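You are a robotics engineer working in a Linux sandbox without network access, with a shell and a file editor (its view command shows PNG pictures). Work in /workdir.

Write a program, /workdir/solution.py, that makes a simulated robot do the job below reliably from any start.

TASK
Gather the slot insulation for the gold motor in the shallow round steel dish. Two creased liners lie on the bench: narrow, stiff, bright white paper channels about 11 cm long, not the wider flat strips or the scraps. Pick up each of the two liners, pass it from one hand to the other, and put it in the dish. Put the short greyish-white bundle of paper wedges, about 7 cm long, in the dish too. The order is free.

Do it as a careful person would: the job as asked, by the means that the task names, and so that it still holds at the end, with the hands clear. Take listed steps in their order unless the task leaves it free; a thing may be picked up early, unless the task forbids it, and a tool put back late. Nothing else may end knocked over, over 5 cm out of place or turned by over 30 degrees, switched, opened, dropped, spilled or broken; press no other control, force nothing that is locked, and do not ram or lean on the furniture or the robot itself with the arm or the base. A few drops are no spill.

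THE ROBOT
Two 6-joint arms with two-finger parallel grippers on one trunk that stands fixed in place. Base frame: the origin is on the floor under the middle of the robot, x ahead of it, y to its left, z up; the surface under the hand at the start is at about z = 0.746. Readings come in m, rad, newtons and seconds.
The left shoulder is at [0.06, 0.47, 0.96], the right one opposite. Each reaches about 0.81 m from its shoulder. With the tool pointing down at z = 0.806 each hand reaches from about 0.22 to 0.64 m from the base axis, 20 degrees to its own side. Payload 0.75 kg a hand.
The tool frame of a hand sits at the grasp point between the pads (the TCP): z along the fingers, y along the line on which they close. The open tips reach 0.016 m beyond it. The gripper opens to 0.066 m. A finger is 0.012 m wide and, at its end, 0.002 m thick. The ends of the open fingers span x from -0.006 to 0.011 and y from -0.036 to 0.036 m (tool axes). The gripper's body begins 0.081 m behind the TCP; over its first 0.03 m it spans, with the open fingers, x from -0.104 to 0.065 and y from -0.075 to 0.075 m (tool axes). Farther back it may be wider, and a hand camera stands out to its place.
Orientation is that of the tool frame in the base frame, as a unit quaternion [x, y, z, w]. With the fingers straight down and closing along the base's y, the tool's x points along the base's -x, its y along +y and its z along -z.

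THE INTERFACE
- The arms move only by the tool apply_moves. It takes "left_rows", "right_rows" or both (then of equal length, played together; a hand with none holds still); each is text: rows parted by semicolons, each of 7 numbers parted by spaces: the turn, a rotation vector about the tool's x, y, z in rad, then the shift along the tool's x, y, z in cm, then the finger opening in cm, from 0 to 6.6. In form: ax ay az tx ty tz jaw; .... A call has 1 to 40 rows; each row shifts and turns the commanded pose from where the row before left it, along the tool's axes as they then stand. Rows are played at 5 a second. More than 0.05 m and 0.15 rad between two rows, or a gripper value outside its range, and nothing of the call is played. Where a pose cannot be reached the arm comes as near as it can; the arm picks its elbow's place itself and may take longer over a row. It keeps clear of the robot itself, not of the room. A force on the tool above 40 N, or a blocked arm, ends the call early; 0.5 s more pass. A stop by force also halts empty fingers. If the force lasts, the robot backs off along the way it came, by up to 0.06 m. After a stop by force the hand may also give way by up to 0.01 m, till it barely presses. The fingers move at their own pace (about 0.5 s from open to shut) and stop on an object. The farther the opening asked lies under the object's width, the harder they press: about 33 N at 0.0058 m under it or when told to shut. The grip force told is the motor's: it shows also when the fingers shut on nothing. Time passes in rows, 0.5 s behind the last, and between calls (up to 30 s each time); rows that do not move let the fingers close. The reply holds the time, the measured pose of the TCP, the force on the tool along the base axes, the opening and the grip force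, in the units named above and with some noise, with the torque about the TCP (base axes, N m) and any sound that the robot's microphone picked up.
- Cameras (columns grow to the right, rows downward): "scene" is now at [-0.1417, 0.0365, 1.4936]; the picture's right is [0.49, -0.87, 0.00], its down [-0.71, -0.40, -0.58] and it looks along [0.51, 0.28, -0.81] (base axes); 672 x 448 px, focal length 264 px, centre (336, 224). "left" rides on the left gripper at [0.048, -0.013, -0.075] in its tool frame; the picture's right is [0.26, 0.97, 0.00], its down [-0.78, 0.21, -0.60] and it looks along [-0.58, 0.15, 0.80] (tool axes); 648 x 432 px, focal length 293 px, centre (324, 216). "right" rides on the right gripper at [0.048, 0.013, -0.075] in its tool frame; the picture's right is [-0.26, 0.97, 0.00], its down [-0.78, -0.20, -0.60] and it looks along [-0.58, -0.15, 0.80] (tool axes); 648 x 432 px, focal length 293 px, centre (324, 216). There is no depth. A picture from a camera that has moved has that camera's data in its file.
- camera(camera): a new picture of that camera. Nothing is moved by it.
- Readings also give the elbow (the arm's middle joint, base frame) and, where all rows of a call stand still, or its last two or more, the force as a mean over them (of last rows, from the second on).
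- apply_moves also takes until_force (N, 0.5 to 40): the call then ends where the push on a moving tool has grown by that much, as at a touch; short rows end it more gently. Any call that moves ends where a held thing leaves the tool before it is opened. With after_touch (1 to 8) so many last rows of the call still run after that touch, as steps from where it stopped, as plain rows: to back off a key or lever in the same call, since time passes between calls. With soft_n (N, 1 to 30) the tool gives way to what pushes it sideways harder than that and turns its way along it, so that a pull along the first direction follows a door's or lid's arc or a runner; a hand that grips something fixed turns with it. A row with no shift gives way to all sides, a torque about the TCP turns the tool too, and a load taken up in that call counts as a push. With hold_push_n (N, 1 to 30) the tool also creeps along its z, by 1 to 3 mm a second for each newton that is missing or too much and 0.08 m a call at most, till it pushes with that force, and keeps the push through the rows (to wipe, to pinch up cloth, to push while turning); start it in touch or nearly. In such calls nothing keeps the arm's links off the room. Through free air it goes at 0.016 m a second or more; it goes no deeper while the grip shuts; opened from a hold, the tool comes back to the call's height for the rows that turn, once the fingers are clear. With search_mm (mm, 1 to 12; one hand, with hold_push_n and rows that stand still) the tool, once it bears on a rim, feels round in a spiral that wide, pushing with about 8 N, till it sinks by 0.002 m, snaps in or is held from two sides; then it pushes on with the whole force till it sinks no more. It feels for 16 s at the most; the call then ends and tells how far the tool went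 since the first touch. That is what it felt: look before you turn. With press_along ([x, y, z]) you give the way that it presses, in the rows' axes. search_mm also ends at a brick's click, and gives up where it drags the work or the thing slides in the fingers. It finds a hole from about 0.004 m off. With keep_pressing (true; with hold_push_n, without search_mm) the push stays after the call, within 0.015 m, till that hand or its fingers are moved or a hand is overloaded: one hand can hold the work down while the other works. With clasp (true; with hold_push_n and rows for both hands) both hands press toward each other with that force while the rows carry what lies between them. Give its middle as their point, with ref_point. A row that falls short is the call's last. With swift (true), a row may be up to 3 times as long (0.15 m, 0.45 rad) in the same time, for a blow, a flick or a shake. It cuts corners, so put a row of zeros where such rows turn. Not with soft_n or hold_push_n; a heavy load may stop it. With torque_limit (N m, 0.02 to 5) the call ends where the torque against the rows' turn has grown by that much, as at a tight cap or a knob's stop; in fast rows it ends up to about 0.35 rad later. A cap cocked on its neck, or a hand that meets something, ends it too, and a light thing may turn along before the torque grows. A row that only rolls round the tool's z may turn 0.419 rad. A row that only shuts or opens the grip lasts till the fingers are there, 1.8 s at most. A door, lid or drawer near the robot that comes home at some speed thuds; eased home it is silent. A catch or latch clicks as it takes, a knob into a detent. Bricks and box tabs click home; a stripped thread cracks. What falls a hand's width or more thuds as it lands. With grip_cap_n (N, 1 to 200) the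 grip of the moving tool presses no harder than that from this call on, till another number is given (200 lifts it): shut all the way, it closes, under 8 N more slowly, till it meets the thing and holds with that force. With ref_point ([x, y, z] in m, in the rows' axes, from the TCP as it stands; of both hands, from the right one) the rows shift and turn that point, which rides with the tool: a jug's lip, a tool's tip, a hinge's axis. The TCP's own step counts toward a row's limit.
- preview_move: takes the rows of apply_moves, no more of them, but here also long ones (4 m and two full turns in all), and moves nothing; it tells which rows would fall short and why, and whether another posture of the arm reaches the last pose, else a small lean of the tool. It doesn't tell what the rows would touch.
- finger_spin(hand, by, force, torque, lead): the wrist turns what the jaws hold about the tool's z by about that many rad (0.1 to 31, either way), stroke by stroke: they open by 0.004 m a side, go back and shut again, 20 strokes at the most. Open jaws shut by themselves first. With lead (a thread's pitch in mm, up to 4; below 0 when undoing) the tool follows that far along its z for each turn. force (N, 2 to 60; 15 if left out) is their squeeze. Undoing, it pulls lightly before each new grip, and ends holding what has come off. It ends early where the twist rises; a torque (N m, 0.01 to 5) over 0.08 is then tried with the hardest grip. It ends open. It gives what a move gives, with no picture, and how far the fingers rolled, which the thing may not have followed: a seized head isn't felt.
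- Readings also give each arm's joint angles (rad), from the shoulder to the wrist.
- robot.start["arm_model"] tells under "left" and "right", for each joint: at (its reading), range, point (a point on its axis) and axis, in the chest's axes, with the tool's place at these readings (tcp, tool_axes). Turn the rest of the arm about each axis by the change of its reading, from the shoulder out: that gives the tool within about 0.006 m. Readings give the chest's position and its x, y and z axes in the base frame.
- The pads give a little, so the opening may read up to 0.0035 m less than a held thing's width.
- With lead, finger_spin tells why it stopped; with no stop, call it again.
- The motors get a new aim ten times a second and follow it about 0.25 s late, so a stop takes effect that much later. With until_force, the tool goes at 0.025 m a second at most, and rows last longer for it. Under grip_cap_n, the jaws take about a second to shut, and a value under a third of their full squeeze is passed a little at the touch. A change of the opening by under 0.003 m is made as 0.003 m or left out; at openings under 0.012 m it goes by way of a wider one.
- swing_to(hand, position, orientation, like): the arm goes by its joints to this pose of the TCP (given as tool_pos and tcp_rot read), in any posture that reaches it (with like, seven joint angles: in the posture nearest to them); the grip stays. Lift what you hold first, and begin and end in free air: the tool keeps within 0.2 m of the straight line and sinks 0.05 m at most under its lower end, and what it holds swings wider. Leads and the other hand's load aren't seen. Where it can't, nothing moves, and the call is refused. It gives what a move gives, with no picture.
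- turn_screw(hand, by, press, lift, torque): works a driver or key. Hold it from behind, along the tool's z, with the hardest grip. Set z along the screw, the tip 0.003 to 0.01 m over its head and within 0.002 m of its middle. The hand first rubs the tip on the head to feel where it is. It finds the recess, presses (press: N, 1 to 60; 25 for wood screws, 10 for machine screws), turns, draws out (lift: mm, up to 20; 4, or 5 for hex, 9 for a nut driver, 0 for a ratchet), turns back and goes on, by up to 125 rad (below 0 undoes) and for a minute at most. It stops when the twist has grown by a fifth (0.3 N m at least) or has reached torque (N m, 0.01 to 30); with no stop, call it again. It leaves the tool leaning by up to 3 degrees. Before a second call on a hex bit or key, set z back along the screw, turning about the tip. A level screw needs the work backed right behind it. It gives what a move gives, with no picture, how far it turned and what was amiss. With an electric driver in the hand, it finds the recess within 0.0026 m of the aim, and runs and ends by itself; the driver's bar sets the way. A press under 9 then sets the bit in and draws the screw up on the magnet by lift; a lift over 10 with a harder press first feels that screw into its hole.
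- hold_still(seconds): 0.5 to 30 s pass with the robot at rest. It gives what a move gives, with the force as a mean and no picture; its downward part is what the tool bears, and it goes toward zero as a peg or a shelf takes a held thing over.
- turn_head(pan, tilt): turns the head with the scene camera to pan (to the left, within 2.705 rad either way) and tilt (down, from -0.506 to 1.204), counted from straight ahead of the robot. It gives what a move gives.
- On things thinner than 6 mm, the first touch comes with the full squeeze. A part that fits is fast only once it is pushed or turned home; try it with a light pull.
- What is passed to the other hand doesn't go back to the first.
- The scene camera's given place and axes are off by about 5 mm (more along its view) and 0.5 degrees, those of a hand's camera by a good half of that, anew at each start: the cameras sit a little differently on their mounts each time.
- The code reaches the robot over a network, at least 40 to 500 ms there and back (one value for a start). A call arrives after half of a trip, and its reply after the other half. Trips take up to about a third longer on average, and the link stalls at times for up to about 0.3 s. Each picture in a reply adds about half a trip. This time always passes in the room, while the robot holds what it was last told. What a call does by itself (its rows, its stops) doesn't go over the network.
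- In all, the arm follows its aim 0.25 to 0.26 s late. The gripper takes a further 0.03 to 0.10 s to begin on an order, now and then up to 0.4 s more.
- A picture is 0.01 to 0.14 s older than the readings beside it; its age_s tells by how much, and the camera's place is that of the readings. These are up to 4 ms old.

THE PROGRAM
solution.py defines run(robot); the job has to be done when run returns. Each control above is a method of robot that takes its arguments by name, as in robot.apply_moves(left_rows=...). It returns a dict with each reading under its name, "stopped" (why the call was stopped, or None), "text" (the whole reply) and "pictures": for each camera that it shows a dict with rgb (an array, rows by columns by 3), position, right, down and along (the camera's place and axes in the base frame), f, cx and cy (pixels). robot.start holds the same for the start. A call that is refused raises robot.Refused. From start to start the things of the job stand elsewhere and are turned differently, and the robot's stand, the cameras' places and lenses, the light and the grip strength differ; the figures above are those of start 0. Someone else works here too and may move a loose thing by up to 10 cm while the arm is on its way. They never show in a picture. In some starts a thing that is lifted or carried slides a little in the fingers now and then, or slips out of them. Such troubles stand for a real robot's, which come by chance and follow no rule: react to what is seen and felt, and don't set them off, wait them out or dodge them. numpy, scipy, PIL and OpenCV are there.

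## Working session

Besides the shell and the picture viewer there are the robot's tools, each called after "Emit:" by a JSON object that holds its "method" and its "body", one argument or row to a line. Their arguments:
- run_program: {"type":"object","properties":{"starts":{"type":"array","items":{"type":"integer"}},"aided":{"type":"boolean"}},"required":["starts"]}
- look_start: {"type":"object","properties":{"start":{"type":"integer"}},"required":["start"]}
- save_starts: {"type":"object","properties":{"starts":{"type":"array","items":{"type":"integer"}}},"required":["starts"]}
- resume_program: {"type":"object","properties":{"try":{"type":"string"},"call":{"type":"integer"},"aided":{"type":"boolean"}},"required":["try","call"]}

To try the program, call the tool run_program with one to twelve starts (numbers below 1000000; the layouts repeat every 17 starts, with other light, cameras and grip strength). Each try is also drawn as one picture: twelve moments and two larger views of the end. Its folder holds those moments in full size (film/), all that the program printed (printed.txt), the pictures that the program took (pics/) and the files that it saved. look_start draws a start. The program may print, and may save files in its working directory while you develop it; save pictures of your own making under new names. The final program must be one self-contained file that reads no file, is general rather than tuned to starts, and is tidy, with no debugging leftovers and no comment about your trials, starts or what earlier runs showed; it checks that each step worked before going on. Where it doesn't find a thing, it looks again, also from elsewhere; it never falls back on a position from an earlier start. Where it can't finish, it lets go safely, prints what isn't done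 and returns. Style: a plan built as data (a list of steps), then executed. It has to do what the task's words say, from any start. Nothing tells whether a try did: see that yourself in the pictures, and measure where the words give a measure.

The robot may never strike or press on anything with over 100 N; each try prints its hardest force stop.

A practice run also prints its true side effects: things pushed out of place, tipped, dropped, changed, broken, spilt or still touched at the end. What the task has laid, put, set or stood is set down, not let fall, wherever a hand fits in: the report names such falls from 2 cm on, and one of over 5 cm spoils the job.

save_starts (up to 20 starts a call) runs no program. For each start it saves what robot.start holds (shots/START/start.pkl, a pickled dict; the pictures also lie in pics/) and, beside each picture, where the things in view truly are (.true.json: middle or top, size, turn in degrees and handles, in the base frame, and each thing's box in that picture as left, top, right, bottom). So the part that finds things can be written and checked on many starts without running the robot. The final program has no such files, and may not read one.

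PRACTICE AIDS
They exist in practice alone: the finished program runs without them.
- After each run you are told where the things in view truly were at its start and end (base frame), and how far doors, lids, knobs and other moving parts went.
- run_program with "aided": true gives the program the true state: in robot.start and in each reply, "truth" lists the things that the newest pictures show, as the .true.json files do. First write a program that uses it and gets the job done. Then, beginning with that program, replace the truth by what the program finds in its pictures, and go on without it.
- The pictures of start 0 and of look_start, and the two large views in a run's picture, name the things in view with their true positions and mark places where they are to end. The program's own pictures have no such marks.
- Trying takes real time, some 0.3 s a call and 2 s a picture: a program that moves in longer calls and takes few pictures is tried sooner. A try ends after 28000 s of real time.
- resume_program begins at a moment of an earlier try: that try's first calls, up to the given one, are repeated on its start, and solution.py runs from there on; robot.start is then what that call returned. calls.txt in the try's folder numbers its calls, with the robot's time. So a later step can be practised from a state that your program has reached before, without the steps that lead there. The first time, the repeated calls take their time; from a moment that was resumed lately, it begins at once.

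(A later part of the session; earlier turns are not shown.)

View /workdir/pics/v.png

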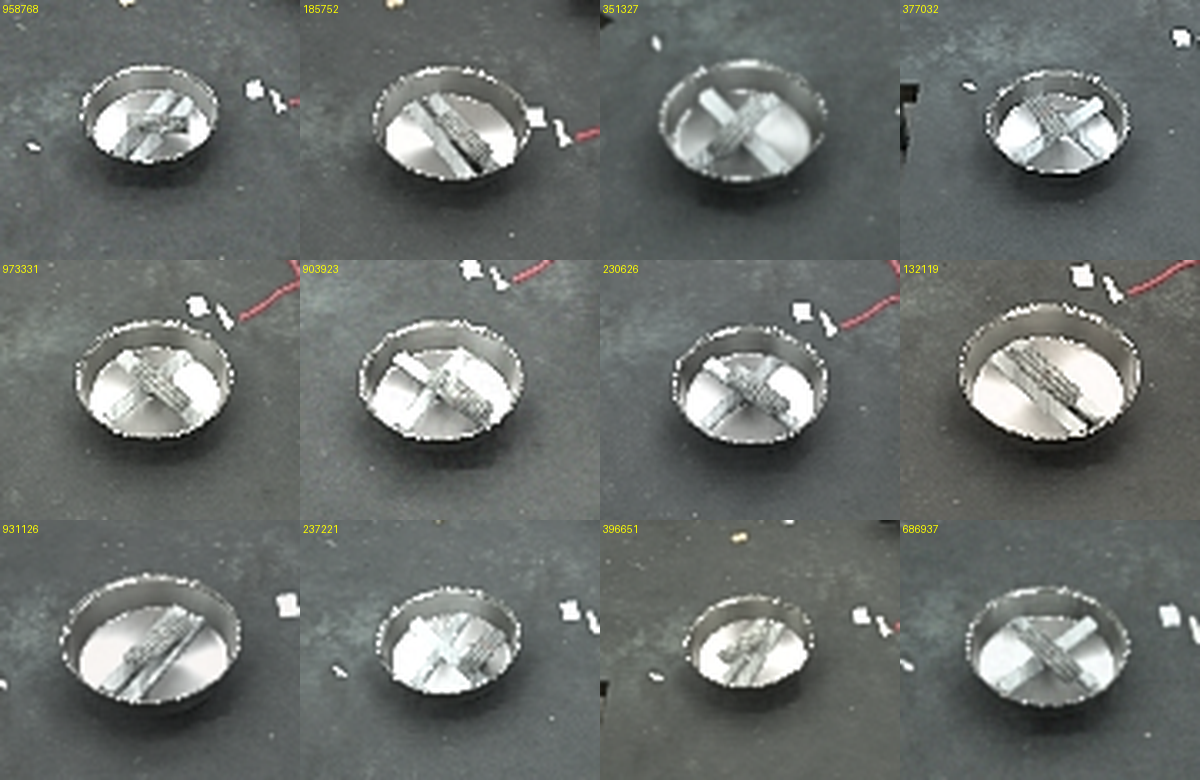

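```bash
cd /workdir && grep -n "open(\|pickle\|truth\|imwrite\|note(\|#DEV\|TODO" solution.py; grep -n "print(" solution.py; grep -n "#" solution.py | grep -v -- "-----" | cut -c1-140; python3 - <<'E'
import ast,re
s=open('solution.py').read(); t=ast.parse(s)
names=[n.name for n in ast.walk(t) if isinstance(n,(ast.FunctionDef,ast.ClassDef))]+re.findall(r'\b[A-Z][A-Z_]{3,}\b',s)
print('unused:',[n for n in set(names) if len(re.findall(r'\b'+n+r'\b',s))==1])
E
```

```text
1728:            print(f"Setback in {step.action.__name__}: {setback}")
1737:    print(f"Not done: {'; '.join(undone)}." if undone else "Both liners and the wedge bundle are in the dish.")
23:# Lengths are in m, angles in rad and forces in N.
25:# The interface's limits, the gripper, and the plate that carries both arms, with the room to keep from it.
32:# The soft joints: how far each trails its command, the least move that counts, and how fast each may go.
40:# The elbow: when it is nearly straight, the joints' friction reads as a force that can stop a move.
44:# Feeling for a surface.
47:# Where the hands wait, how they arch over the bench, and the room that they keep on the way.
52:# Searching: the bench's height till it is measured, and how far from the dish or its last place a thing may be.
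56:# The pictures: the least rise over two pixels at an edge, and the shares of an outline that have to show.
60:# How far an outline may be shifted and turned to find a thing, at first and once it has been seen.
63:# Planning: what detours, repeated poses and a stretched arm cost, and how often to try.
987:# Where a hand stands off from its working pose, to look or to clear the other hand.
992:# Where along a bar the fingers may pinch it, the best first, and how they may lean along it or cant across it.
1000:# How the fingers move to tip over a liner that stands on its edge between them.
1003:# How much wider than a thing the fingers open around it.
1006:# Where no surface guides the tips, the fingers have to be set well, or the liner may roll out of a firm hold.
1634:# For each action that moves a thing: what chooses its pose, and which of the thing's poses that is.
unused: ['MORPH_CLOSE', 'MORPH_ELLIPSE']
```

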